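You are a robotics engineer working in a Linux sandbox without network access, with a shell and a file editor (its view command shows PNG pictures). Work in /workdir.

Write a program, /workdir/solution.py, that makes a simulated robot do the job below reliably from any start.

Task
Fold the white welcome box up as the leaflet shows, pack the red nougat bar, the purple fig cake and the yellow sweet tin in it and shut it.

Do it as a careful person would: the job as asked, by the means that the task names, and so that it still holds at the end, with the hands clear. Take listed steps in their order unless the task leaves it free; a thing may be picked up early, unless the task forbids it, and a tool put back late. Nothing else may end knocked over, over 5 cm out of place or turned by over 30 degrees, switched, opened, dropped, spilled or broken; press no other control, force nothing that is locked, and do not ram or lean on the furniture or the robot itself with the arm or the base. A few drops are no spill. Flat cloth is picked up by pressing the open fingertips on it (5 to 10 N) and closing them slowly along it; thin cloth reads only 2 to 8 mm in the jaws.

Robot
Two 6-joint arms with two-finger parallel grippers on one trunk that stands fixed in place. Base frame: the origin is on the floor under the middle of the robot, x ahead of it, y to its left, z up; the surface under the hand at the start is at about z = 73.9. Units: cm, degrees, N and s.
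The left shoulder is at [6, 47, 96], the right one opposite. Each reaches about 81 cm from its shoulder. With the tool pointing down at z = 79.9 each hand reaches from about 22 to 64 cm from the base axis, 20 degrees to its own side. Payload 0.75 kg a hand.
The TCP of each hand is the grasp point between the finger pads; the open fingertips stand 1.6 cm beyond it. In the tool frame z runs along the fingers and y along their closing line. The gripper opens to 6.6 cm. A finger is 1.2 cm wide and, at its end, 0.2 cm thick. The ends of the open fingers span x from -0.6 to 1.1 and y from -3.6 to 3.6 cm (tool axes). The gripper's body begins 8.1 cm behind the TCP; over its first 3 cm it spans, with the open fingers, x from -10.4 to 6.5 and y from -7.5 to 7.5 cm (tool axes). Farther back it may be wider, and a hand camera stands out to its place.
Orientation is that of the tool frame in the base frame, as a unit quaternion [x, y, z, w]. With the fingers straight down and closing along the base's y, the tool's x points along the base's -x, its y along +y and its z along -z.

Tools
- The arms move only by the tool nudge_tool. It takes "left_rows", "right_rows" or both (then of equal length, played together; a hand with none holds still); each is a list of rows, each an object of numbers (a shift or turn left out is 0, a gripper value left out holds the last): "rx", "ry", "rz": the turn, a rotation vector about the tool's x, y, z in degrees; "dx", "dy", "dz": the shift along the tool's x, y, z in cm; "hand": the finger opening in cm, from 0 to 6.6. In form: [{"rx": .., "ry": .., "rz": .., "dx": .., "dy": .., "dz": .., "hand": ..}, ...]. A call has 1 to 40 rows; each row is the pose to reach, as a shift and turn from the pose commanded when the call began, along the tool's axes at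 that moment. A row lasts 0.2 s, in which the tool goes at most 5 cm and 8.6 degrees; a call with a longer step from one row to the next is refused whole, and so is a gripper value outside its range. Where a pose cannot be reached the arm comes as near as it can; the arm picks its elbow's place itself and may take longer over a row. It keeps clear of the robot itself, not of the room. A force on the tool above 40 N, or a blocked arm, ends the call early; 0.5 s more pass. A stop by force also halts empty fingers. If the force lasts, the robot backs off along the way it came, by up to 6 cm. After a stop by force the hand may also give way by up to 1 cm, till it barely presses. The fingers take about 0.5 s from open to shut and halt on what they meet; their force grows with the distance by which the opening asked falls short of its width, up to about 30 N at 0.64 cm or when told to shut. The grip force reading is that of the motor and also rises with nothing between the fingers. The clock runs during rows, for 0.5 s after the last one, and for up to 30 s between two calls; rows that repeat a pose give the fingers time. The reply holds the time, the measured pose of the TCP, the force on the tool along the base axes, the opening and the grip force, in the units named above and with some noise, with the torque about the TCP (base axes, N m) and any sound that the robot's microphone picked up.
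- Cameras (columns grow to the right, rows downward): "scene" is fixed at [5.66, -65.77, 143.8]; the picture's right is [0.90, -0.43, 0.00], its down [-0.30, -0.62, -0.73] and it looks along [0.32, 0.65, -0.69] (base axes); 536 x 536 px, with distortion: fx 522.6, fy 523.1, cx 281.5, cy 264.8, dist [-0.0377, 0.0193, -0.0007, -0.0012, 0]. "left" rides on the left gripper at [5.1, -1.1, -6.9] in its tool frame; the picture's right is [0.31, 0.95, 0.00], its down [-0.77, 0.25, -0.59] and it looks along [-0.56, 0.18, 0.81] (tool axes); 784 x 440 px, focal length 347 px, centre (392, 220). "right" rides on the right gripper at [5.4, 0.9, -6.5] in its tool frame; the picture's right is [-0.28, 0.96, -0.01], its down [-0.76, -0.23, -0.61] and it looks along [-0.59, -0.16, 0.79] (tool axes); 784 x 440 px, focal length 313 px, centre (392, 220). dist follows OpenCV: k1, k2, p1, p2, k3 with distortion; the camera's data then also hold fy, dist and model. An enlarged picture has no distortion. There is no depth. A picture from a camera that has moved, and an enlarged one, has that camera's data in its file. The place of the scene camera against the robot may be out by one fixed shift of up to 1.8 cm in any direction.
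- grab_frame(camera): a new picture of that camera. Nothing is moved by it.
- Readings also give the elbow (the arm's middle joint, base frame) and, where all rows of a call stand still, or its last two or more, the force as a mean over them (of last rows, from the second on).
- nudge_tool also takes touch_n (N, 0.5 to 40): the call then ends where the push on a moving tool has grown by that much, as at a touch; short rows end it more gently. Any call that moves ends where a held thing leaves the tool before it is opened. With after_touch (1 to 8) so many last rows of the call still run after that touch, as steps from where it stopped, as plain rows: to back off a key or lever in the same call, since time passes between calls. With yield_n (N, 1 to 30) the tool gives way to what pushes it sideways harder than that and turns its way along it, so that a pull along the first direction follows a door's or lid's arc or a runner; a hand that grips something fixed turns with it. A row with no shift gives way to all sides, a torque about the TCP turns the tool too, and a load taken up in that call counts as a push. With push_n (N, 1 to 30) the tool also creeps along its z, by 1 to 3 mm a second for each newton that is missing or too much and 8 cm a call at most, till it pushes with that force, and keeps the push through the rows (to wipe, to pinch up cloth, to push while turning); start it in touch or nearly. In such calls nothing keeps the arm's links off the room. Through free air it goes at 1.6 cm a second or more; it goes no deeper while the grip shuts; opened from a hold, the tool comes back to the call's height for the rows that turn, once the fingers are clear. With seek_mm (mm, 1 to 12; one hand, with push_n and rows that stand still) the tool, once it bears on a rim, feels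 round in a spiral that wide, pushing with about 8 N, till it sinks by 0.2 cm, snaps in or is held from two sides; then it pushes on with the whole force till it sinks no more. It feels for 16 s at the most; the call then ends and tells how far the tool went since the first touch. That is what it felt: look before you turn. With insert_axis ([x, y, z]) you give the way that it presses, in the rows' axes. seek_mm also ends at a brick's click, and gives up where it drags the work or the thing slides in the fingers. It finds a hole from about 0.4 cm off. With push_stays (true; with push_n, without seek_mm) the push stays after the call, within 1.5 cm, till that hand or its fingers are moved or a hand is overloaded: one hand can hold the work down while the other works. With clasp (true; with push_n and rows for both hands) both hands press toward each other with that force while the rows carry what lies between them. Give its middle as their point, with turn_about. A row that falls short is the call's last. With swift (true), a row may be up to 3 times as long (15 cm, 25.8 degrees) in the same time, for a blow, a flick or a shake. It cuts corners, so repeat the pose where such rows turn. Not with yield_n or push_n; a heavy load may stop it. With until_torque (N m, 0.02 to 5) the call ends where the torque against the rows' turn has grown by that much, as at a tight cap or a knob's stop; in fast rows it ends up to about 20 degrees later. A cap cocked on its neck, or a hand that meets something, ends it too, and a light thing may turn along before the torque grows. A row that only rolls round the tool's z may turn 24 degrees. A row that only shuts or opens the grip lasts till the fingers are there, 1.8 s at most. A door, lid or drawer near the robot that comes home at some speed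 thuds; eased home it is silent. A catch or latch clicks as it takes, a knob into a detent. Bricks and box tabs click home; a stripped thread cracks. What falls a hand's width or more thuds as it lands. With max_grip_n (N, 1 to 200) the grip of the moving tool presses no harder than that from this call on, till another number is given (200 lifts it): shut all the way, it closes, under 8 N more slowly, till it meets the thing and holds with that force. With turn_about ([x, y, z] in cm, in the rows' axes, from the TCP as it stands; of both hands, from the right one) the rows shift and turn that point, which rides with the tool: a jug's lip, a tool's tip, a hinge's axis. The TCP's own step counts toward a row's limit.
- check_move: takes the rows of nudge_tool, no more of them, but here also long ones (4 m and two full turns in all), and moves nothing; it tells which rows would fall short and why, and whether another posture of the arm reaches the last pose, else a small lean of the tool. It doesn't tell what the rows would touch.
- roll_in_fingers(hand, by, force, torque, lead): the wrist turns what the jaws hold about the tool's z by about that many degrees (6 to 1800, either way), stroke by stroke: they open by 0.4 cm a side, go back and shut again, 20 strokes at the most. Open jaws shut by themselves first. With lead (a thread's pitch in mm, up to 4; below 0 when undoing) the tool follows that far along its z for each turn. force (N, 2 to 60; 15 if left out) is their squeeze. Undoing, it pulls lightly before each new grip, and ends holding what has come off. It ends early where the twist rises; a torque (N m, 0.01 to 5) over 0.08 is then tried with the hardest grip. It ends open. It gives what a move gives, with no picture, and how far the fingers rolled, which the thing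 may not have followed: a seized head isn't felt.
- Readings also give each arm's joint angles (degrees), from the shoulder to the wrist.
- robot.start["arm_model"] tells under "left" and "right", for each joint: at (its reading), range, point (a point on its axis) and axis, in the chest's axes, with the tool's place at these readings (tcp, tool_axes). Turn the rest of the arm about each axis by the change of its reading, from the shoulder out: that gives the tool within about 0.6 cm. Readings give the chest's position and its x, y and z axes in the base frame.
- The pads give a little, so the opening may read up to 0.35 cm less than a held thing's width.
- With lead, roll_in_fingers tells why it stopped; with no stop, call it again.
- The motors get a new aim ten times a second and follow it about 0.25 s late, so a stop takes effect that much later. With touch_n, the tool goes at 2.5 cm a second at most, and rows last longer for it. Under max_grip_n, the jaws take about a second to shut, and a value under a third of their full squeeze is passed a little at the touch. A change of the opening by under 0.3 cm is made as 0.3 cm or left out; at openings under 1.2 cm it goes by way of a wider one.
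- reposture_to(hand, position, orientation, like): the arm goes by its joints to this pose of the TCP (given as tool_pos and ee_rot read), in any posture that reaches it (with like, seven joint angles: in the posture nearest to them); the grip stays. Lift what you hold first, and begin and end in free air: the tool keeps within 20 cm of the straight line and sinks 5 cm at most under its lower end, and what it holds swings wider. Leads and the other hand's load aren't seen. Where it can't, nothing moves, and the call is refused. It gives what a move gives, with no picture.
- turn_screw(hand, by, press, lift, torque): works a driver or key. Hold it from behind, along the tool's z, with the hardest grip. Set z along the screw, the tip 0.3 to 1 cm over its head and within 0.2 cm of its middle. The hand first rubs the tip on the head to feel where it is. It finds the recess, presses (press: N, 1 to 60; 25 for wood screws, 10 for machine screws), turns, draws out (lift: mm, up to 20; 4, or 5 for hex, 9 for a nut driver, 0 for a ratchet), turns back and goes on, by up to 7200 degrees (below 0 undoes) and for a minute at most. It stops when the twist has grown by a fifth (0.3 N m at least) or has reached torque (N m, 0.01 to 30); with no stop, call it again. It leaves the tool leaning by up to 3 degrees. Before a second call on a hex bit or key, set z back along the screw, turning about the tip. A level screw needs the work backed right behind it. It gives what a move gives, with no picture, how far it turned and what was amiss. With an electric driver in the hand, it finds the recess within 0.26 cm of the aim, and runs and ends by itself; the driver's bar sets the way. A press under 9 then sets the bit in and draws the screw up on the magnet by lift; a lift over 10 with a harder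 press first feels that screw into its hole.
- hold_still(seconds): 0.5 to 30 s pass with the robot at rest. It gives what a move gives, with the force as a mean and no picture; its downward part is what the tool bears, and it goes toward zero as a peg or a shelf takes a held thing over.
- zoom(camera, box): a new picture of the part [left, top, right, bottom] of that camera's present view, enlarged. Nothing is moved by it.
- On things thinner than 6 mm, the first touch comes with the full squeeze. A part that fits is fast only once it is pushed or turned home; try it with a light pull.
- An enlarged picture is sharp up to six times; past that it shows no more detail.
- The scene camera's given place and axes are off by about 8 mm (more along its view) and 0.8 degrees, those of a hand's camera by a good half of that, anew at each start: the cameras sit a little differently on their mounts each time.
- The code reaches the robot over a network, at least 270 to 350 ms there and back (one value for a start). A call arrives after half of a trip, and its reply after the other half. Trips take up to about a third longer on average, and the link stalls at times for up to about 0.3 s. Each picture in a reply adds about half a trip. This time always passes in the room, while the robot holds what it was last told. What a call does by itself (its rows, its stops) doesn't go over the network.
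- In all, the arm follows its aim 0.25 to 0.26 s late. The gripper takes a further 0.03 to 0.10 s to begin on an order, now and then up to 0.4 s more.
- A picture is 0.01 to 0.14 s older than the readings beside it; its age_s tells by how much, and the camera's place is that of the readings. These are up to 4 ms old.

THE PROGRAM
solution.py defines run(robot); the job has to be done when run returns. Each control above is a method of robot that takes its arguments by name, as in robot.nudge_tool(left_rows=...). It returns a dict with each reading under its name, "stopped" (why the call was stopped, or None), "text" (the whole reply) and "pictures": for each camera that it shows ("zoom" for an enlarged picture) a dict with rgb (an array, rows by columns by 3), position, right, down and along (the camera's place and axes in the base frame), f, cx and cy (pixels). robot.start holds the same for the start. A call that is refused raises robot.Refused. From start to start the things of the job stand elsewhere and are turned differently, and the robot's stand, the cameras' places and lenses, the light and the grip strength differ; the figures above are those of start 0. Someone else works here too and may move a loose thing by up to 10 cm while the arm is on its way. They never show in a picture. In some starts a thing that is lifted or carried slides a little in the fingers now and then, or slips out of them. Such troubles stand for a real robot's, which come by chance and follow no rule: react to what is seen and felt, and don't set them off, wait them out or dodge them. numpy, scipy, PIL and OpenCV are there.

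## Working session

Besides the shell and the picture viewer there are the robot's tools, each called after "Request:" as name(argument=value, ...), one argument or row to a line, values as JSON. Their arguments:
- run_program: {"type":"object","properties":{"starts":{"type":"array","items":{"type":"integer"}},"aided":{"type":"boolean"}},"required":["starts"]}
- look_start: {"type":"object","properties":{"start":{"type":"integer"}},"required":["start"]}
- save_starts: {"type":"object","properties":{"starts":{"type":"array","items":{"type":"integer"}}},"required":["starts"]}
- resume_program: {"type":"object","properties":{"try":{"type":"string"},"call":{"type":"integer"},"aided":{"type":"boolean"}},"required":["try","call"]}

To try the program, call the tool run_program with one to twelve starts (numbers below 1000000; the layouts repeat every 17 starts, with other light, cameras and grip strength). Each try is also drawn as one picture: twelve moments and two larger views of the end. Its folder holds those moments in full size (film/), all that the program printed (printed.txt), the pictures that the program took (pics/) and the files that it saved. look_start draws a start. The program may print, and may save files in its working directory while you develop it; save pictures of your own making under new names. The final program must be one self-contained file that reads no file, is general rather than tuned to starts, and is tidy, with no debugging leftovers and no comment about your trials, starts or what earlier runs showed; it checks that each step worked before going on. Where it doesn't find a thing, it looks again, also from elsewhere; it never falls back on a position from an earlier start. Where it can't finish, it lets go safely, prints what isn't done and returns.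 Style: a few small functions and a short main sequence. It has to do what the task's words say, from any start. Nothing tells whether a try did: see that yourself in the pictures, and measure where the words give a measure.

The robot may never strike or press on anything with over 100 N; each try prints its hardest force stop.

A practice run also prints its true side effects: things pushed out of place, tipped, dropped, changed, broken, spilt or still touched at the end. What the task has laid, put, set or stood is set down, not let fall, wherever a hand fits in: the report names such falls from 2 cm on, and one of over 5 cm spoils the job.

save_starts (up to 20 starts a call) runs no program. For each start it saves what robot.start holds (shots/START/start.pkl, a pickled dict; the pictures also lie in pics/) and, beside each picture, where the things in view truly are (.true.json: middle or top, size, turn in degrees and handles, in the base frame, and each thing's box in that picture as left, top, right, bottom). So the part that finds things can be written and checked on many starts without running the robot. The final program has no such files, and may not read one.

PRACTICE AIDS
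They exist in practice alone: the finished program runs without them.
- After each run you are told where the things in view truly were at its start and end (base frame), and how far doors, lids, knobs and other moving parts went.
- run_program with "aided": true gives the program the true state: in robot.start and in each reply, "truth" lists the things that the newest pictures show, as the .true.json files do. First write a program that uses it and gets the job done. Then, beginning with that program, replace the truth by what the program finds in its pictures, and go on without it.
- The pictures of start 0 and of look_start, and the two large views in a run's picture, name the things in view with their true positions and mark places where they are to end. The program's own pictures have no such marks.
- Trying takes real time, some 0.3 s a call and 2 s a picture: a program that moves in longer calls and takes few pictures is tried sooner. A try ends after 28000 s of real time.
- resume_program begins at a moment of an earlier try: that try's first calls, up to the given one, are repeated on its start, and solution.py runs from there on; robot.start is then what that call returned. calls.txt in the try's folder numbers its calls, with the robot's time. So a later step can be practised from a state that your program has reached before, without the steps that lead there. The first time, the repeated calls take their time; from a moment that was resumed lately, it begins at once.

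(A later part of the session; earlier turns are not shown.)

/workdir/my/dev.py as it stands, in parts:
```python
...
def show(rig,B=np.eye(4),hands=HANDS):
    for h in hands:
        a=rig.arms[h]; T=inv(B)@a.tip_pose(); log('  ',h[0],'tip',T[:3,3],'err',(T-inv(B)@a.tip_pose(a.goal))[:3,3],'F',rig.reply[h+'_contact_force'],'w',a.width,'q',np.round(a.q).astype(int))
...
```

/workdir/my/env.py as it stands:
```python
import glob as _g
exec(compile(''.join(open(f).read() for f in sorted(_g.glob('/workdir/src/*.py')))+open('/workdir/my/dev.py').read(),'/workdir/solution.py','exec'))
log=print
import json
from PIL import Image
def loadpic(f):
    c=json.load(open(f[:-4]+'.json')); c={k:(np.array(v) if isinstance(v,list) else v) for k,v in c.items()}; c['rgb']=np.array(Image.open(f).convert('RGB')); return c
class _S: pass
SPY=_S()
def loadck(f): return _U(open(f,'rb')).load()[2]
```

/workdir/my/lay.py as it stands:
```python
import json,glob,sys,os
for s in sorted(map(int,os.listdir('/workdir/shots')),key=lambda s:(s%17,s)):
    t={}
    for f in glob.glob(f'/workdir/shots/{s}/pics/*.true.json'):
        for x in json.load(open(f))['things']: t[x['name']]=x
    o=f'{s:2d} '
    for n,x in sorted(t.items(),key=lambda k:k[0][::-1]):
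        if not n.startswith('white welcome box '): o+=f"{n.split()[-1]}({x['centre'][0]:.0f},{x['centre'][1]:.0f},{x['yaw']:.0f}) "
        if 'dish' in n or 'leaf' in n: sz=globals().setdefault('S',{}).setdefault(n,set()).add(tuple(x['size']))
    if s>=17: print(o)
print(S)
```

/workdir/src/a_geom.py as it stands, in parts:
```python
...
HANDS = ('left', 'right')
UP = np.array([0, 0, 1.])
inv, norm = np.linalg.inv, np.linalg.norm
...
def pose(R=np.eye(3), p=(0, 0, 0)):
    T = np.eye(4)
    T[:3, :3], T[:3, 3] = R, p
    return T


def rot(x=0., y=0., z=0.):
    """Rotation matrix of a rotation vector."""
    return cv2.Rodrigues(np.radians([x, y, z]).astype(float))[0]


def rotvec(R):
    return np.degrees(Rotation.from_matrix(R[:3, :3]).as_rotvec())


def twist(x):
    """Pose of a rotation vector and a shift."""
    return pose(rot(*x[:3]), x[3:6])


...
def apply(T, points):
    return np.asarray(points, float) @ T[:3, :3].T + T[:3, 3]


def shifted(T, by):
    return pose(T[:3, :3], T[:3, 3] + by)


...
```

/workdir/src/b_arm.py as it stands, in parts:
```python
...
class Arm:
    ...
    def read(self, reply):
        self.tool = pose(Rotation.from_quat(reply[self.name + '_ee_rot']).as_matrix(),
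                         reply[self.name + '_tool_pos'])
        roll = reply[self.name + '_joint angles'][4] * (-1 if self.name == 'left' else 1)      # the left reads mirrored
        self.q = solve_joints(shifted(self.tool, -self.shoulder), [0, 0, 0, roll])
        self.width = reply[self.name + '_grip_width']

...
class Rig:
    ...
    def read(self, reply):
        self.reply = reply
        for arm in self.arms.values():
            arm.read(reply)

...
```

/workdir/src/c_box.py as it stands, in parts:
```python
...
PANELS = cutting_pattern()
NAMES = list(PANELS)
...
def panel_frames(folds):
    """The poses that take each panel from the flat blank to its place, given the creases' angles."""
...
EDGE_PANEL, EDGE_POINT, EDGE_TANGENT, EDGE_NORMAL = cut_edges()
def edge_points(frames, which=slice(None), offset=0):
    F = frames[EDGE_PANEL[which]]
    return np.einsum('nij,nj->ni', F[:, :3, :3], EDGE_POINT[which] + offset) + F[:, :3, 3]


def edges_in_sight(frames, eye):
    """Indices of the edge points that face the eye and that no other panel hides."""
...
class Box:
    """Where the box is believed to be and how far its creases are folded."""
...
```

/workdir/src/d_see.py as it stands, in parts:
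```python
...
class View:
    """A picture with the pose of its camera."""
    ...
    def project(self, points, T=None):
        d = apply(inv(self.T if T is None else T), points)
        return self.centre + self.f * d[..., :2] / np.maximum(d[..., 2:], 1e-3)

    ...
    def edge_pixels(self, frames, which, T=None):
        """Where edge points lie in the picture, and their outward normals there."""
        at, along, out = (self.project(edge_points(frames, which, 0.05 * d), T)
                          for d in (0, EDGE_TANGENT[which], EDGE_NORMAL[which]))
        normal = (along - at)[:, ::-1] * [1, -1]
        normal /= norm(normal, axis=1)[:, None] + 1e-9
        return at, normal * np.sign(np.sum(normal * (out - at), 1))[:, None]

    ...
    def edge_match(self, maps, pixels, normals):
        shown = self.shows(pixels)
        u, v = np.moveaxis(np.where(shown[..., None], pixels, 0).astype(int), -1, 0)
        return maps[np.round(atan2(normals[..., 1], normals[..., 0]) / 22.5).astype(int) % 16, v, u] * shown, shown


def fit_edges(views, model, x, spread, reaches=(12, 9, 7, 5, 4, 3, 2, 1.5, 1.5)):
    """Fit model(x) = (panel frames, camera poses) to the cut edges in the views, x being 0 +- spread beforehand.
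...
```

```bash
cd /workdir && for f in my/e1.py my/e7.py my/e2.py my/e3.py my/e4.py; do echo "#### $f"; cat $f; done; python3 my/lay.py; nproc; free -g
```

```text
#### my/e1.py
def looking(arm,target,eye,camera):
    R=aim(np.subtract(target,eye),camera)@rot(z=90)
    return pose(R,eye)@inv(arm.mount)@pose(p=arm.tip)
def main(robot):
    rig=Rig(robot); sv=Survey(rig); L,R=rig.arms['left'],rig.arms['right']
    rig.move(speed=4,joints=True,left=pose(aim(-UP,[-1,0,0]),[30,40,100]),right=Key(looking(R,[38,-18,74],[33,-20,116],[-1,0,0]),OPEN))
    t=time.process_time(); sv.look('right',True); log(sv.places,time.process_time()-t)
    for h,s in (('right',-1),('left',1)):
        arm=rig.arms[h]; first=h=='left'; tip=False
        Ts=[]
        for az,tilt,hgt in ((180,0,24),(90,20,14),(270,0,14),(0,0,16),(135,10,12),(225,25,10),(45,0,14),(315,30,10),(180,35,10),(90,40,12),(270,40,8)):
            Rt=aim([0.2*cos(az)+.1,0.2*sin(az)-s*np.tan(np.radians(tilt)),-1],[cos(az),sin(az),0]); al=Rt@arm.mount[:3,2]; cam=Rt@(arm.mount[:3,3]-TIP)
            p=np.array([0,s*2,0])-cam-al*(hgt+cam[2])/-al[2]*0.8; p[2]=hgt
            T=sv.box@pose(Rt,p)
            if arm.reaches(T) and al[2]<-.5 and T[0,3]>24: Ts.append(T)
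        Ts=Ts[:1]+sorted(Ts[1:],key=lambda T:arm.joints_for(T)[5]); log(len(Ts))
        for T in Ts:
            rig.move(speed=4,joints=True,rest=2,**{h:Key(T,OPEN)}); show(rig,sv.box,[h])
            sv.look(h,first); first=False
        rig.move(speed=4,joints=True,**{h:sv.box@pose(aim(-UP,[-1,0,0]),[0,0,7])}); calibrate_tip(rig,arm)
        rig.move(speed=4,joints=True,**{h:pose(aim(-UP,[-1,0,0]),[32,s*35,95])})
        log(arm.errors,sv.places,sv.z)
    checkpoint('cal',(rig,sv))
#### my/e7.py
def main(robot):
    rig,sv,box=restore(); GAUGE[0]=np.array([-.54,0,0])
    def go(x,y):
        drag(rig,box,'right',(0,-5),pose(p=[x,y,box.T[2,3]])); withdraw(rig,box,'right'); sense(rig,box)
    for top in (135,150):
        overfold(rig,box,'right','side+',4.5,5.15,-1,top)
        sense(rig,box,{'side+':top*.5})
    go(37.5,-14)
    raise_side(rig,box,-1)
    go(36.5,-16)
    for top in (135,150):
        overfold(rig,box,'right','side-',4.5,5.15,1,top)
        sense(rig,box,{'side-':top*.5})
    go(37,-4)
    checkpoint('sides',(rig,sv,box))
    pin(rig,box,'right',(0,-17),.2)
    for s in '+-': tuck_ear(rig,box,'left','front ear'+s); box.folds['front ear'+s]=88
    withdraw(rig,box,'right')
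    pin(rig,box,'left',(0,13),.3)
    for s in '+-': tuck_ear(rig,box,'right','back ear'+s); box.folds['back ear'+s]=88
    for h in HANDS: withdraw(rig,box,h)
    sense(rig,box)
    checkpoint('ears',(rig,sv,box))
    reach_under_front(rig,box)
    for h in HANDS: withdraw(rig,box,h)
    sense(rig,box,{'front':35})
    checkpoint('under',(rig,sv,box))
#### my/e2.py
def main(robot):
    rig,sv,box=restore(); GAUGE[0]=np.array([-.54,0,0])
    roll_front(rig,box)
    for h in HANDS: withdraw(rig,box,h)
    sense(rig,box)
    checkpoint('front',(rig,sv,box))
#### my/e3.py
def closing(rig,box):
    L=rig.arms['left']
    rig.travel('right',[shifted(across_hinge(box,25).T,[0,-6,0])]+[across_hinge(box,a).T for a in (25,60,100,140,175)],0,box.level(8))
    rig.move(right=[across_hinge(box,a) for a in range(25,136,10)]); st(rig,box,pics=['left'])
    T=shifted(L.tip_pose(),-0.7*box.T[:3,0]); rig.move(left=[Key(T,4,speed=.4),T@pose(p=[0,0,-6]),box.T@pose(T[:3,:3],[-8,13,9]),Key(shifted(on_flap(box,64,40).T,[0,2.5,0]),OPEN)]); st(rig,box,pics=['left'])
    rig.move(speed=.5,right=[across_hinge(box,a) for a in (145,154)]); st(rig,box,pics=['left'])
    rig.move(speed=.5,left=[on_flap(box,64,f,F) for f,F in ((45,0),(65,0),(85,1.5),(105,3))],right=[across_hinge(box,154,F) for F in (0,0,1,2)]); st(rig,box,pics=['left']); show(rig,box.T)
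    rig.move(speed=.5,left=[on_flap(box,l,105,3) for l in (71,78)],right=[across_hinge(box,90+l,2) for l in (71,78)]); st(rig,box,pics=['left']); show(rig,box.T)
    rig.move(speed=.5,right=across_hinge(box,174,2)); st(rig,box,pics=['left'])
    rig.move(speed=.5,left=shifted(on_flap(box,78,105).T,[0,3,2]),right=across_hinge(box,174)); st(rig,box,pics=['left'])
    T=box.T@pose(aim([0,-1,-1],UP),[0,6.3,5.65])
    rig.move(speed=.5,left=[shifted(T,3*UP),T,Key(T,push=-10*UP)],right=[across_hinge(box,a) for a in (174,178,178)]); st(rig,box,pics=['left'])
    rig.move(speed=.5,left=[T,shifted(T,[0,5,5])],right=[shifted(across_hinge(box,178).T,[0,-2,2])]); st(rig,box,pics=['left'])
    for h in HANDS: withdraw(rig,box,h)
    if not DRY: SPY.hold_still(seconds=20)
    st(rig,box,pics=['left'])
def main(robot):
    rig,sv,box=restore(); GAUGE[0]=np.array([-.54,0,0])
    grip = pose(aim([0.25, 0, -1], [-1, 0, 0]), [0, -0.5, 1.9])
    goal=[box.T]; L=rig.arms['left']; z=box.T[2,3]
    def held(tip,w=0): return Key(goal[0] @ pose(rot(x=-tip), [0, 8.8, -HALF]) @ grip, w, -4 * UP*(w==0))
    for name,x,along,length,facing,tops in (('wing+',33,-23,4.43,-1,(140,175)),('wing-',40.5,-23,4.43,1,(140,175)),('flap',36,0,4.27,-1,(115,))):
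        goal[0]=box.T=pose(p=[x,-5,z]); rig.move(speed=1,left=held(0))
        sense(rig,box)
        prise(rig,box,name,along,length,facing,16,held=held)
        sense(rig,box,{name:38})
        for top in tops:
            overfold(rig,box,name,along,length,facing,top,45 if top<150 else 33)
            sense(rig,box,{name:top/2}); log(name,box.folds[name])
        withdraw(rig,box,'right')
    goal[0]=box.T=pose(p=[37,0,z]); rig.move(speed=1,left=held(0))
    T=L.target; rig.move(left=[Key(T,3)]*3+[shifted(T,6*UP)])
    sense(rig,box)
    T=take_side(rig,box,'left',-1,-1,.65,.9)
    rig.travel('right',[behind_lid(box,4,-35).T]+[behind_lid(box,a).T for a in (5,60,120,180)],OPEN,box.level(8))
    P=box.T@pose(p=[8.3,0,0]); lifted=P@pose(rot(y=20))@inv(P)@T
    rig.move(speed=1,left=lifted)
    rig.move(speed=1,right=[behind_lid(box,4,-29),behind_lid(box,16)],left=[lifted,Key(shifted(T,-.4*UP),0,-15*UP)])
    rig.move(right=[behind_lid(box,a) for a in range(25,116,10)]); st(rig,box,pics=['left'])
    rig.move(right=[behind_lid(box,a) for a in range(105,24,-10)]+[behind_lid(box,25,-35)])
    leave_side(rig,box,'left',-1)
    sense(rig,box,{'back':35})
    for (x,y,yaw,w),(X,Y,A) in (((32.1,43.4,89,4.8),(-2.9,2.6,90)),((33.5,26.5,180,5.4),(3.3,2.3,180))):
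        S=pose(aim(-UP,[cos(yaw),sin(yaw),0]),[x-.54,y,z+.3]); G=box.T@pose(aim(-UP,[cos(A),sin(A),0]),[X,Y,.65])
        rig.travel('left',[S,G],OPEN,box.level(8))
        rig.move(rest=8,options={'max_grip_n':4.5},left=Key(S,0))
        rig.travel('left',[G],0,box.level(7))
        L.grip=w; rig.move(rest=2,options={'max_grip_n':200},left=[Key(G,w+.6)]*2+[shifted(G,7*UP)])
    withdraw(rig,box,'left'); sense(rig,box)
    T=take_side(rig,box,'left',-1,3,.85,2.9)
    checkpoint('packed',(rig,sv,box))
    closing(rig,box)
#### my/e4.py
def closing(rig,box):
    L=rig.arms['left']
    rig.travel('right',[behind_lid(box,25,8).T]+[behind_lid(box,a).T for a in (25,60,100,160)],OPEN,box.level(8))
    rig.move(right=[behind_lid(box,a) for a in range(25,131,15)]); st(rig,box,pics=['left'])
    T=shifted(L.tip_pose(),-0.7*box.T[:3,0]); rig.move(left=[Key(T,4,speed=.4),T@pose(p=[0,0,-12])])
    rig.move(speed=1,right=[behind_lid(box,a) for a in (140,150,158)]); st(rig,box,pics=['left'])
    sense(rig,box,{'back':90,'lid':64})
    rig.travel('left',[over_flap(box,l,f).T for l,f in ((60,45),(69,45),(78,105),(90,40))],OPEN,box.level(15))
    rig.move(speed=.4,left=over_flap(box,69,48,3)); st(rig,box,pics=['left'])
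    B=box.T@pose(aim([0,.85,-1],UP),[0,-9.4,3.6])
    rig.move(right=[shifted(rig.arms['right'].target,[0,-2,1.5]),shifted(B,[0,-2,4]),shifted(B,[0,-1.5,0]),Key(B,speed=.5)]); st(rig,box,pics=['left']); show(rig,box.T)
    steps=((69,60,3,0),(69,75,3,2),(70,90,3,3),(71,107,3,3),(78,107,4,3))
    rig.move(speed=.6,left=[over_flap(box,*s) for s in steps],right=[Key(B,push=s[3]*box.T[:3,1]*.7) for s in steps]); st(rig,box,pics=['left']); show(rig,box.T)
    def end(z,f): return Key(box.T@pose(aim([0,.08,-1],[-1,0,0]),[0,6.8,z]),5.4,-f*UP)
    rig.move(speed=.5,left=[over_flap(box,79,80,4),over_flap(box,83,45,6),end(5.5,8),end(5.5,18)],right=Key(B)); st(rig,box,pics=['left'])
    rig.move(speed=.5,left=[end(5.5,0),end(9,0)],right=[shifted(B,[0,-2,2])]); st(rig,box,pics=['left'])
    for h in HANDS: withdraw(rig,box,h)
    if not DRY: SPY.hold_still(seconds=20)
    st(rig,box,pics=['left'])
def main(robot):
    rig,sv,box=restore(); GAUGE[0]=np.array([-.54,0,0])
    sense(rig,box)
    if min(box.folds[k] for k in ('flap','wing+','wing-'))<45 or box.folds['back']<25: return log('diverged',box.folds)
    closing(rig,box)
17 cake(50,8,-93) dish(57,23,-35) ball(57,23,145) tin(40,20,60) bar(33,35,-46) box(29,-6,151) 
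18 cake(44,10,175) ball(61,10,108) tin(32,8,10) bar(38,26,-131) box(41,-24,162) 
19 cake(48,22,66) tin(40,11,51) bar(33,12,-111) box(43,-12,155) 
20 cake(38,10,109) dish(51,13,-76) ball(51,13,104) tin(40,22,32) bar(22,13,67) box(31,-18,170) 
37 cake(38,10,109) ball(51,13,104) tin(40,22,32) bar(22,13,67) leaflet(59,-30,-93) box(31,-18,170) 
21 cake(43,16,82) tin(43,25,-114) bar(28,14,-113) box(37,-11,-161) 
22 cake(44,10,17) dish(57,15,-160) ball(57,15,20) tin(35,9,-111) bar(28,9,-108) box(44,-16,-173) 
23 cake(39,17,-20) tin(25,7,32) bar(49,13,81) leaflet(66,-13,-86) box(37,-18,167) 
24 cake(52,20,109) dish(68,16,-64) ball(68,16,116) tin(47,8,78) bar(32,20,-54) box(40,-22,-158) 
25 cake(45,18,172) tin(45,11,-64) bar(35,8,68) box(42,-15,146) 
26 cake(34,17,-64) dish(53,32,-76) ball(53,32,104) tin(56,17,165) bar(28,28,-92) box(38,-11,-153) 
27 cake(37,7,56) dish(56,27,-128) ball(56,27,52) tin(47,4,115) bar(31,22,84) box(47,-20,-174) 
28 cake(32,43,-91) ball(55,32,118) tin(33,30,93) bar(23,25,-79) box(32,-6,-180) 
45 cake(32,43,-91) ball(55,32,118) tin(33,30,93) bar(23,25,-79) box(32,-6,-180) 
29 cake(39,16,117) ball(55,21,43) tin(53,3,-72) bar(29,7,150) box(38,-18,-161) 
46 cake(39,16,117) ball(55,21,43) tin(53,3,-72) bar(29,7,150) box(38,-18,-161) 
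30 cake(41,32,62) tin(41,22,-151) bar(27,33,-117) box(36,-1,162) 
31 cake(41,28,-84) dish(59,14,-101) ball(59,14,79) tin(38,14,-48) bar(31,13,-54) box(41,-13,177) 
32 cake(38,25,17) dish(57,21,-49) ball(57,21,131) tin(43,13,-154) bar(30,10,-117) box(38,-13,165) 
33 cake(46,16,77) ball(66,17,153) tin(33,29,-43) bar(57,5,102) box(32,-11,-179) 
{'blue trinket dish': {(10.0, 10.0, 2.0)}, 'box leaflet': {(42.0, 19.3, 26.5)}}
2
               total        used        free      shared  buff/cache   available
Mem:               3           0           3           0           0           3
Swap:              0           0           0
```

View /workdir/start0/pics/000_scene.png

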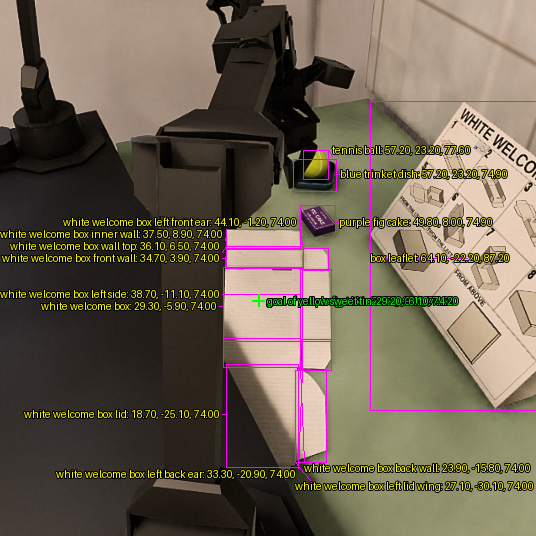

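```bash
cd /workdir && ls runs/*/sense_*.pkl | awk -F/ '{a[$2]=a[$2]" "substr($3,7,3)} END{for(k in a) print k,a[k]}' | sort; du -sh runs; df -h /workdir | tail -1; cat > my/t1.py <<'E'
exec(open('/workdir/my/env.py').read())
import sys
fs=[f for r in ('047','049','054','061') for f in sorted(_g.glob(f'runs/{r}*/sense_*.pkl'))]
fs=fs[::max(1,len(fs)//8)][:10]
W=Image.new('RGB',(392*4,220*5))
for i,f in enumerate(fs):
    pics,prior,true=pickle.load(open(f,'rb'))
    for j,h in enumerate(HANDS):
        k=2*i+j; W.paste(Image.fromarray(pics[h][0]['rgb']).resize((392,220)),(392*(k%4),220*(k//4)))
W.save('my/m.png')
E
python3 my/t1.py
```

```text
033_start11  066 087 104 112 133 150 158 177 194
034_start11  072 089 112
035_start11  090 108 126
036_start11  093
037_start11  082 094 106
038_start11  081 090 098 114 122
039_start11  080 088 095 112 120
040_start11  080 088 095 112 120 128 136 143 160 168
041_start11  184 197 214
042_start11  176 207 224 249
044_start11  080 088 096 114 122 130 138 157 165 197 214
045_start11  080 088 096 103 122 130 138 146 153 173
046_start11  112
047_start11  112 120 130 138
048_start11  120 128 136 145
049_start11  120 129 137 145 153 160 168 176 186 194 226 243
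050_start11  250 271
051_start11  274
053_start11  267
054_start11  269
055_start11  281 292 300 304 316 324 328
056_start11  281 294 302 311 315 328 336 345 349 363 371 381
057_start11  390
058_start11  281 294 302 311 315 328 336 345 349 363 371 381
059_start11  385 394 402 408 433
060_start11  436 457
061_start11  281 294 302 310 315 328 336 344 349 363 371 378 394 410
062_start11  417 428
1.1G	runs
/dev/vda        252G  2.7G   79G   4% /
```

View /workdir/my/m.png

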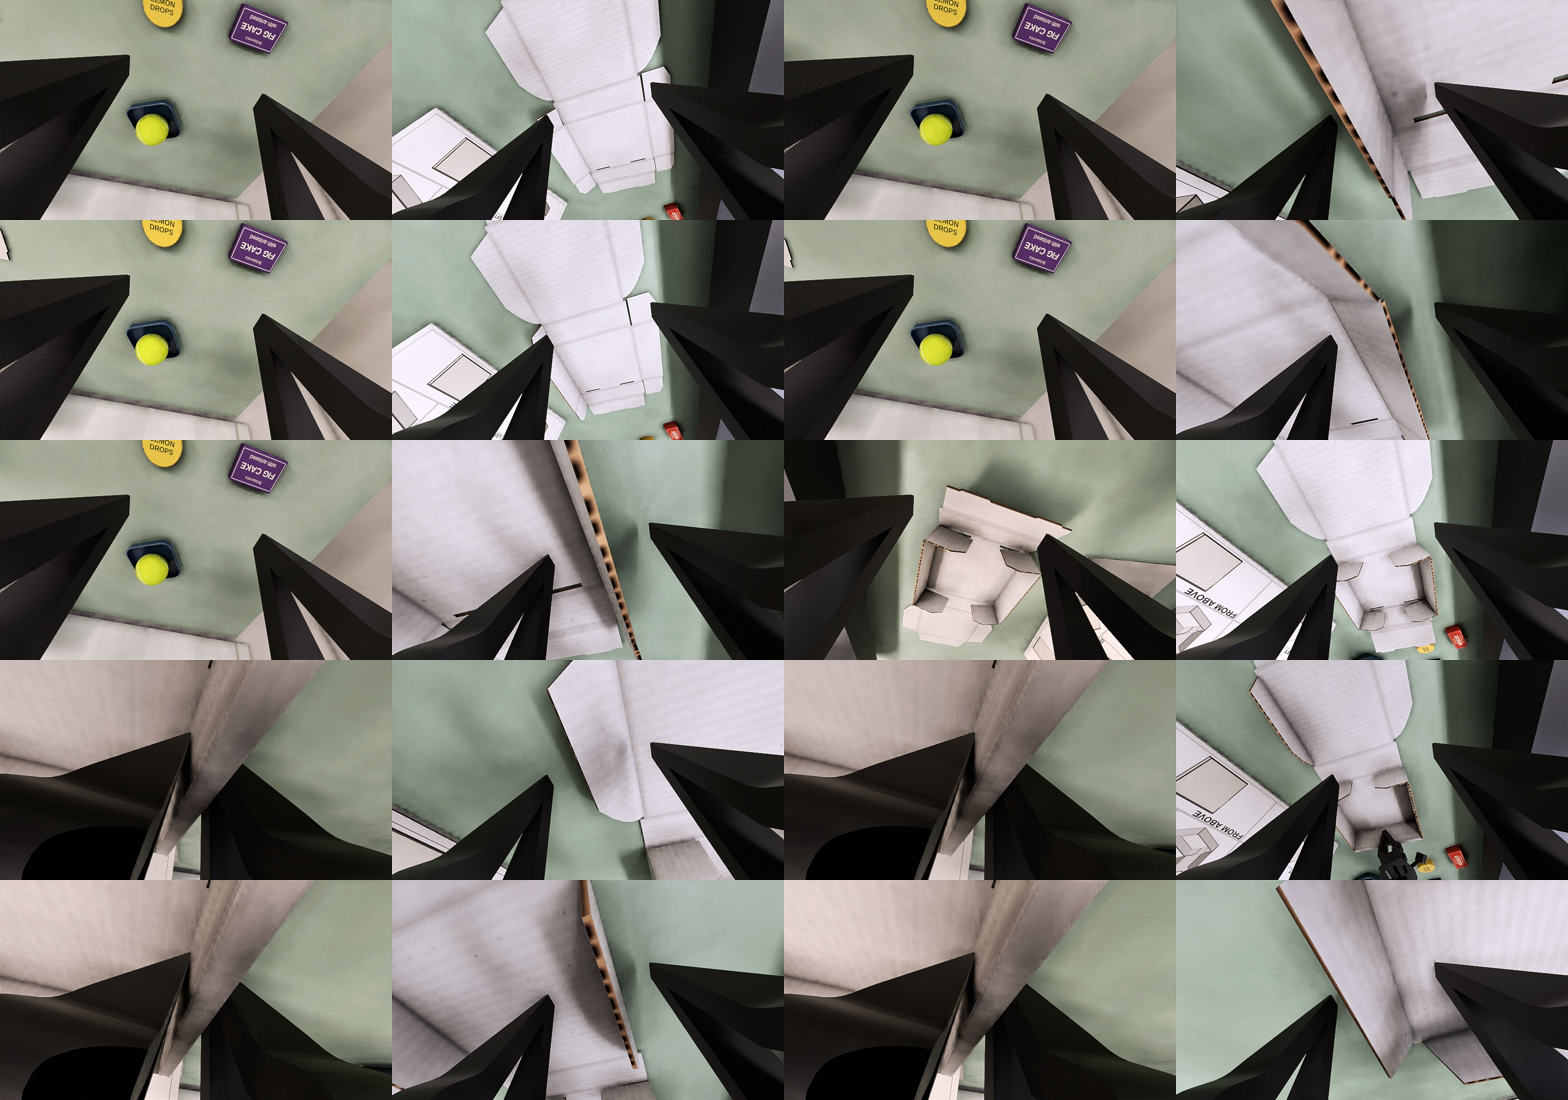

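```bash
cd /workdir && cat > src/e_track.py <<'E'
def family(names):
    """Indices of some panels and of all that hang on them."""
    names = set(names)
    for name, panel in PANELS.items():
        if panel[0] in names:
            names.add(name)
    return [NAMES.index(name) for name in names]


def search_place(box, views, loose, shift, turn, blur):
    """The pose near the believed one at which the panels that are not loose match the views best."""
    frames = box.T @ panel_frames(box.folds)
    shifts = np.c_[np.mgrid[-shift:shift:25j, -shift:shift:25j].reshape(2, -1).T, np.zeros(625)]
    turns = [box.T @ pose(rot(z=a)) @ inv(box.T) for a in np.linspace(-turn, turn, 21)]
    score = np.zeros((len(turns), len(shifts)))
    for view in views:
        which, maps = edges_in_sight(frames, view.T[:3, 3])[::2], view.edge_maps(blur)
        which = which[~np.isin(EDGE_PANEL[which], family(loose))]
        points, normals = edge_points(frames, which), view.edge_pixels(frames, which)[1]
        for i, T in enumerate(turns):
            score[i] += view.edge_match(maps, view.project(apply(T, points) + shifts[:, None]), normals)[0].sum(1)
    i, j = np.unravel_index(score.argmax(), score.shape)
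    return shifted(turns[i] @ box.T, shifts[j])


def search_fold(box, views, maps, name, angles):
    """The angle of a crease at which the box matches the views best."""
    def score(angle):
        frames, total = box.T @ panel_frames({**box.folds, name: angle}), 0
        for view, edge_maps in zip(views, maps):
            match, shown = view.edge_match(edge_maps, *view.edge_pixels(frames, edges_in_sight(frames, view.T[:3, 3])))
            total += match.sum() - 0.2 * shown.sum()
        return total

    return max(angles, key=score)


def fit_box(box, views, loose):
    """Fit the box's pose and creases closely; returns for each panel how many points fit and how many show."""
    start, folds, n = box.T, np.array(list(box.folds.values())), len(box.folds)

    def state(x):
        return start @ pose(rot(z=x[3]), x[:3]), dict(zip(box.folds, folds + x[4:4 + n]))

    def model(x):
        T, angles = state(x)
        return T @ panel_frames(angles), [view.T @ twist(e) for view, e in zip(views, x[4 + n:].reshape(-1, 6))]

    spread = [1, 1, 0.01, 3] + [10 if name in loose else 2 if box.folds[name] else 0.3 for name in box.folds]
    spread += [0.12, 0.12, 0.12, 0.06, 0.06, 0.06] * len(views)
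    x, _, fit, seen = fit_edges(views, model, np.zeros(len(spread)), spread, (7, 5, 4, 3, 2, 1.5, 1.5))
    T, box.folds = state(x)
    box.T = shifted(T, (start - T)[2, 3] * UP)
    return fit, seen


def track(box, views, loose):
    box.T = search_place(box, views, loose, 3, 10, 3)
    maps = [view.edge_maps(3) for view in views]
    for name, (low, high) in loose.items():
        box.folds[name] = search_fold(box, views, maps, name, np.arange(low, high + 1, 3.))
    return fit_box(box, views, loose)


E
cat > my/t2.py <<'E'
exec(open('/workdir/my/env.py').read())
import sys
fs=[f for r in sys.argv[1:] for f in sorted(_g.glob(f'runs/{r}*/sense_*.pkl'))]
for f in fs:
    pics,prior,true=pickle.load(open(f,'rb'))
    views=[View(*pics[h]) for h in HANDS]
    c=apply(true[0],[0,-3,0])
    ok=[v.T[2,3]>90 and (abs(v.project(c)-v.size/2)<v.size/2).all() for v in views]
    views=[v for v,k in zip(views,ok) if k]
    if not views: continue
    box=Box(prior[0]); box.folds=dict(prior[1])
    loose={n:(0,110) for n in box.folds if abs(prior[1][n]-true[1][n])>3}
    t=time.process_time()
    fit,seen=track(box,views,loose)
    D=inv(true[0])@box.T
    print(f[5:8],f[-7:-4],''.join(h[0] for h,k in zip(HANDS,ok) if k),'%.1fs'%(time.process_time()-t),'%d/%d'%(fit.sum(),seen.sum()),D[:2,3],'%.2f'%rotvec(D)[2],list(loose),{n:'%.0f/%.0f'%(box.folds[n],true[1][n]) for n in box.folds if abs(box.folds[n]-true[1][n])>2})
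E
python3 my/t2.py 040 042 045 047 049 050 051 054 061 062
```

```text
040 112 r 0.8s 537/552 [-0.07 -0.05] 0.39 ['back ear+'] {}
040 120 r 0.6s 556/571 [-0.02 -0.02] 0.52 [] {'wing-': '-2/1'}
040 160 r 0.7s 502/551 [-0.04 -0.02] 0.58 ['back ear-'] {'wing-': '-1/1'}
040 168 r 0.6s 515/558 [-0.06 -0.02] 0.52 [] {}
042 176 r 0.6s 505/557 [-0.02 -0.03] 0.56 [] {}
042 207 lr 1.8s 814/1235 [-0.03  0.16] 0.46 ['front ear+', 'back ear+', 'front ear-', 'back ear-'] {'side+': '79/86', 'back ear+': '99/95', 'wing+': '-1/1', 'front ear-': '101/93', 'back ear-': '104/96', 'wing-': '-2/1'}
042 224 lr 1.4s 945/1252 [-0.05  0.08] 0.47 ['front'] {'side+': '79/86', 'back ear+': '98/95', 'side-': '78/86', 'back ear-': '99/96', 'wing-': '-2/1'}
042 249 lr 1.6s 632/1039 [-0.01 -0.15] 0.43 ['front', 'top', 'inner'] {'front': '74/55', 'top': '65/27', 'inner': '68/24', 'side+': '79/86', 'back ear+': '99/95', 'side-': '89/86'}
045 080 r 0.6s 547/547 [-0.06 -0.09] 0.48 [] {}
045 122 lr 1.1s 649/966 [-0.01  0.05] 0.23 [] {'front ear+': '-3/0', 'wing+': '-3/0', 'back ear-': '-1/1'}
045 130 lr 1.3s 918/1222 [0.02 0.05] 0.45 [] {'front ear+': '-2/0', 'wing+': '-2/0'}
045 138 l 0.6s 345/548 [-0.03  0.11] 0.04 [] {'front ear+': '-3/0'}
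045 146 l 0.5s 434/536 [-0.04  0.33] 0.60 ['side+', 'side-'] {'side-': '25/22'}
045 153 l 0.6s 397/509 [-0.03  0.3 ] 0.49 [] {}
045 173 lr 1.3s 956/1149 [0.03 0.17] 0.56 ['side-'] {'wing+': '-3/0'}
047 112 r 0.7s 553/565 [-0.04 -0.05] 0.48 [] {}
049 137 r 0.6s 538/557 [-0.04 -0.03] 0.59 [] {}
049 168 r 0.6s 500/547 [-0.1  0. ] 0.56 [] {'wing-': '-1/1'}
049 194 r 0.6s 501/539 [-0.03 -0.03] 0.37 [] {'wing-': '-2/1'}
049 226 lr 1.4s 890/1212 [0.   0.07] 0.50 ['back ear-'] {'side+': '77/86', 'back ear+': '94/90', 'side-': '78/86', 'back ear-': '94/91', 'wing-': '-2/1'}
049 243 lr 1.4s 955/1241 [-0.06  0.09] 0.52 [] {'side+': '77/86', 'back ear+': '94/90', 'side-': '78/86', 'back ear-': '94/91', 'wing-': '-2/1'}
050 250 l 0.7s 372/528 [0.   0.13] 0.67 ['back ear+', 'back ear-'] {'back ear+': '113/97', 'wing+': '-1/1', 'back ear-': '101/97', 'wing-': '4/1'}
050 271 lr 1.6s 753/1113 [0.01 0.05] 0.36 ['top', 'back ear+', 'back ear-'] {'top': '49/52', 'side+': '71/84', 'back ear+': '73/71', 'front ear-': '90/88', 'back ear-': '97/90'}
051 274 lr 1.6s 764/1102 [-0.16 -0.11] 0.50 ['front', 'top', 'inner'] {'front': '45/52', 'top': '96/27', 'inner': '105/70', 'side+': '77/86', 'back ear+': '93/90', 'side-': '79/86', 'back ear-': '94/91'}
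054 269 lr 1.6s 613/997 [-0.02 -0.09] 0.43 ['front', 'top', 'inner'] {'front': '61/90', 'top': '106/80', 'inner': '39/100', 'side+': '89/86', 'back ear+': '94/90', 'side-': '90/86', 'back ear-': '95/91'}
061 281 r 0.7s 317/497 [-0.03  0.  ] 0.38 ['top', 'inner'] {'top': '11/89', 'inner': '102/91', 'front ear+': '92/90', 'back ear+': '93/90', 'back ear-': '94/91'}
061 315 r 0.5s 270/359 [-0.06 -0.  ] 0.52 [] {'back ear+': '94/90', 'back ear-': '93/91'}
061 349 r 0.5s 285/412 [-0.08  0.01] 0.68 [] {'back ear+': '93/90', 'back ear-': '94/91'}
061 378 r 0.5s 313/455 [-0.13  0.06] 0.57 [] {'back ear+': '93/90', 'back ear-': '94/91'}
061 410 l 0.4s 139/217 [-0.05  0.12] 0.40 [] {}
062 428 r 0.2s 5/5 [2.77 2.16] -1.00 [] {}
```

```bash
cd /workdir && grep TRUTH runs/049*/log.txt | tail -8 | cut -c1-200; grep TRUTH runs/054*/log.txt | tail -3 | cut -c1-200;  python3 - <<'E'
import json
t=json.load(open('/workdir/shots/17/pics/000_scene.true.json'))
for x in t['things']:
    if not x['name'].startswith('white welcome box ') or 'left side' in x['name']: print(x)
E
```

```text
   TRUTH #186 376s [39.1, -16.3, 73.9] -4.0 0 side+=75 backE+=6 side-=78 frontE-=-1 backE-=4 wing-=1
   TRUTH #194 392s [37.7, -4.4, 73.9] -3.0 0 side+=75 backE+=6 wing+=1 side-=77 backE-=4 wing-=1
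   TRUTH #226 490s [37.6, -4.3, 73.9] -2.0 0 frontE+=89 backE+=90 frontE-=88 backE-=91 wing-=1
   TRUTH #230 504s [37.2, -4.5, 76.1] -2.0 13 side+=76 frontE+=89 backE+=90 side-=77 frontE-=88 backE-=91 wing-=1
   TRUTH #232 508s [37.2, -4.5, 73.8] -2.0 0 front=16 top=11 inner=10 side+=76 frontE+=89 backE+=90 side-=90 frontE-=88 backE-=91 wing-=1
   TRUTH #234 511s [37.3, -4.5, 73.8] -2.0 0 front=72 top=7 inner=6 side+=76 frontE+=89 backE+=90 side-=90 frontE-=89 backE-=91 wing-=1
   TRUTH #243 525s [37.4, -4.5, 73.9] -2.0 0 front=35 top=1 inner=1 frontE+=89 backE+=90 frontE-=89 backE-=91 wing-=1
   TRUTH #243 525s [37.4, -4.5, 73.9] -2.0 0 front=35 top=1 inner=1 frontE+=89 backE+=90 frontE-=89 backE-=91 wing-=1
   TRUTH #259 571s [37.5, -4.7, 73.9] -3.0 0 front=90 top=80 inner=100 side+=89 frontE+=90 backE+=90 side-=90 frontE-=90 backE-=91 wing-=1
   TRUTH #269 589s [37.5, -4.7, 73.9] -3.0 0 front=90 top=80 inner=100 frontE+=90 backE+=90 frontE-=90 backE-=91 wing-=1
   TRUTH #269 589s [37.5, -4.7, 73.9] -3.0 0 front=90 top=80 inner=100 frontE+=90 backE+=90 frontE-=90 backE-=91 wing-=1
{'name': 'white welcome box', 'centre': [29.3, -5.9, 74.0], 'size': [16.3, 17.3, 0.3], 'yaw': 151.0, 'tilt': 0, 'foot_top_z': [73.8, 74.1], 'box': [224, 219, 332, 313]}
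{'name': 'red nougat bar', 'centre': [33.3, 34.6, 74.8], 'size': [11.0, 3.8, 1.9], 'yaw': -46.0, 'tilt': 0, 'foot_top_z': [73.8, 75.7], 'box': [121, 387, 148, 428]}
{'name': 'purple fig cake', 'centre': [49.8, 8.0, 74.8], 'size': [7.0, 4.8, 2.0], 'yaw': -93.0, 'tilt': 0, 'foot_top_z': [73.8, 75.8], 'box': [136, 246, 178, 285]}
{'name': 'yellow sweet tin', 'centre': [39.7, 20.4, 74.8], 'size': [5.4, 5.4, 2.0], 'yaw': 60.0, 'tilt': 0, 'foot_top_z': [73.8, 75.8], 'box': [142, 322, 173, 353]}
{'name': 'tennis ball', 'centre': [57.2, 23.2, 77.5], 'size': [6.6, 6.6, 6.6], 'yaw': 145.0, 'tilt': 0, 'foot_top_z': [74.2, 80.8], 'box': [53, 280, 91, 316]}
{'name': 'blue trinket dish', 'centre': [57.2, 23.2, 74.8], 'size': [10.0, 10.0, 2.0], 'yaw': -35.0, 'tilt': 0, 'foot_top_z': [73.8, 75.8], 'box': [46, 276, 107, 334]}
{'name': 'white welcome box left side', 'centre': [38.7, -11.1, 74.0], 'moves': 'turns', 'axis': [-0.48, -0.88, 0.0], 'pivot': [36.4, -9.8, 74.0], 'now': -0.0, 'shut_open': [90.0, 0.0], 'box': [214, 203, 295, 251]}
```

```bash
cd /workdir && cat > my/t3.py <<'E'
exec(open('/workdir/my/env.py').read())
import os
tiles={}
for s in sorted(map(int,os.listdir('shots'))):
    for c in ('left',):
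        p=loadpic(f'shots/{s}/pics/000_{c}.png')
        for x in json.load(open(f'shots/{s}/pics/000_{c}.true.json'))['things']:
            n=x['name'].split()[-1]
            if n in('bar','cake','tin','ball'):
                l,t,r,b=x['box']; u,v=(l+r)//2,(t+b)//2
                tiles.setdefault(n,[]).append(Image.fromarray(p['rgb']).crop((u-50,v-50,u+50,v+50)).resize((80,80)))
W=Image.new('RGB',(80*18,80*8))
for i,n in enumerate(tiles):
    for j,t in enumerate(tiles[n][:36]): W.paste(t,(80*(j%18),80*(2*i+j//18)))
W.save('my/m.png')
E
python3 my/t3.py
```

```text
Traceback (most recent call last):
  File "/workdir/my/t3.py", line 10, in <module>
    l,t,r,b=x['box']; u,v=(l+r)//2,(t+b)//2
            ~^^^^^^^
KeyError: 'box'
```

View /workdir/my/m.png

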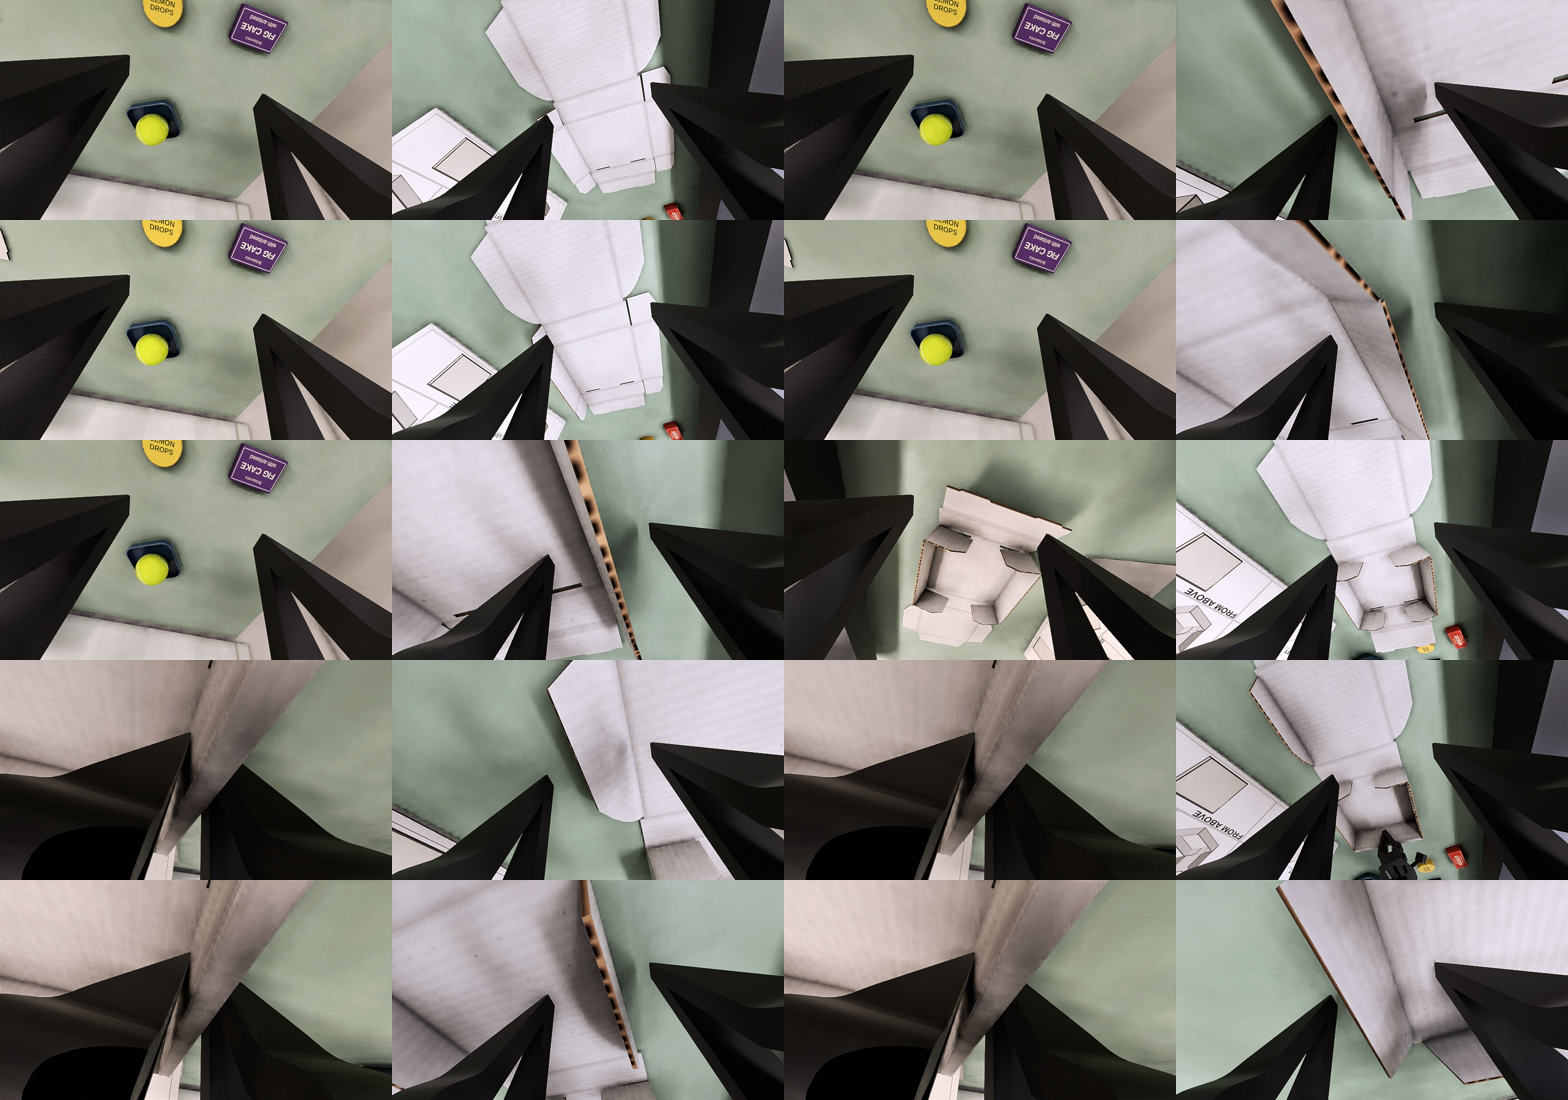

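```bash
cd /workdir && rm my/m.png; sed -i "s/if n in('bar','cake','tin','ball'):/if n in('bar','cake','tin','ball') and 'box' in x:/" my/t3.py && python3 my/t3.py
```

```text
(no output)
```

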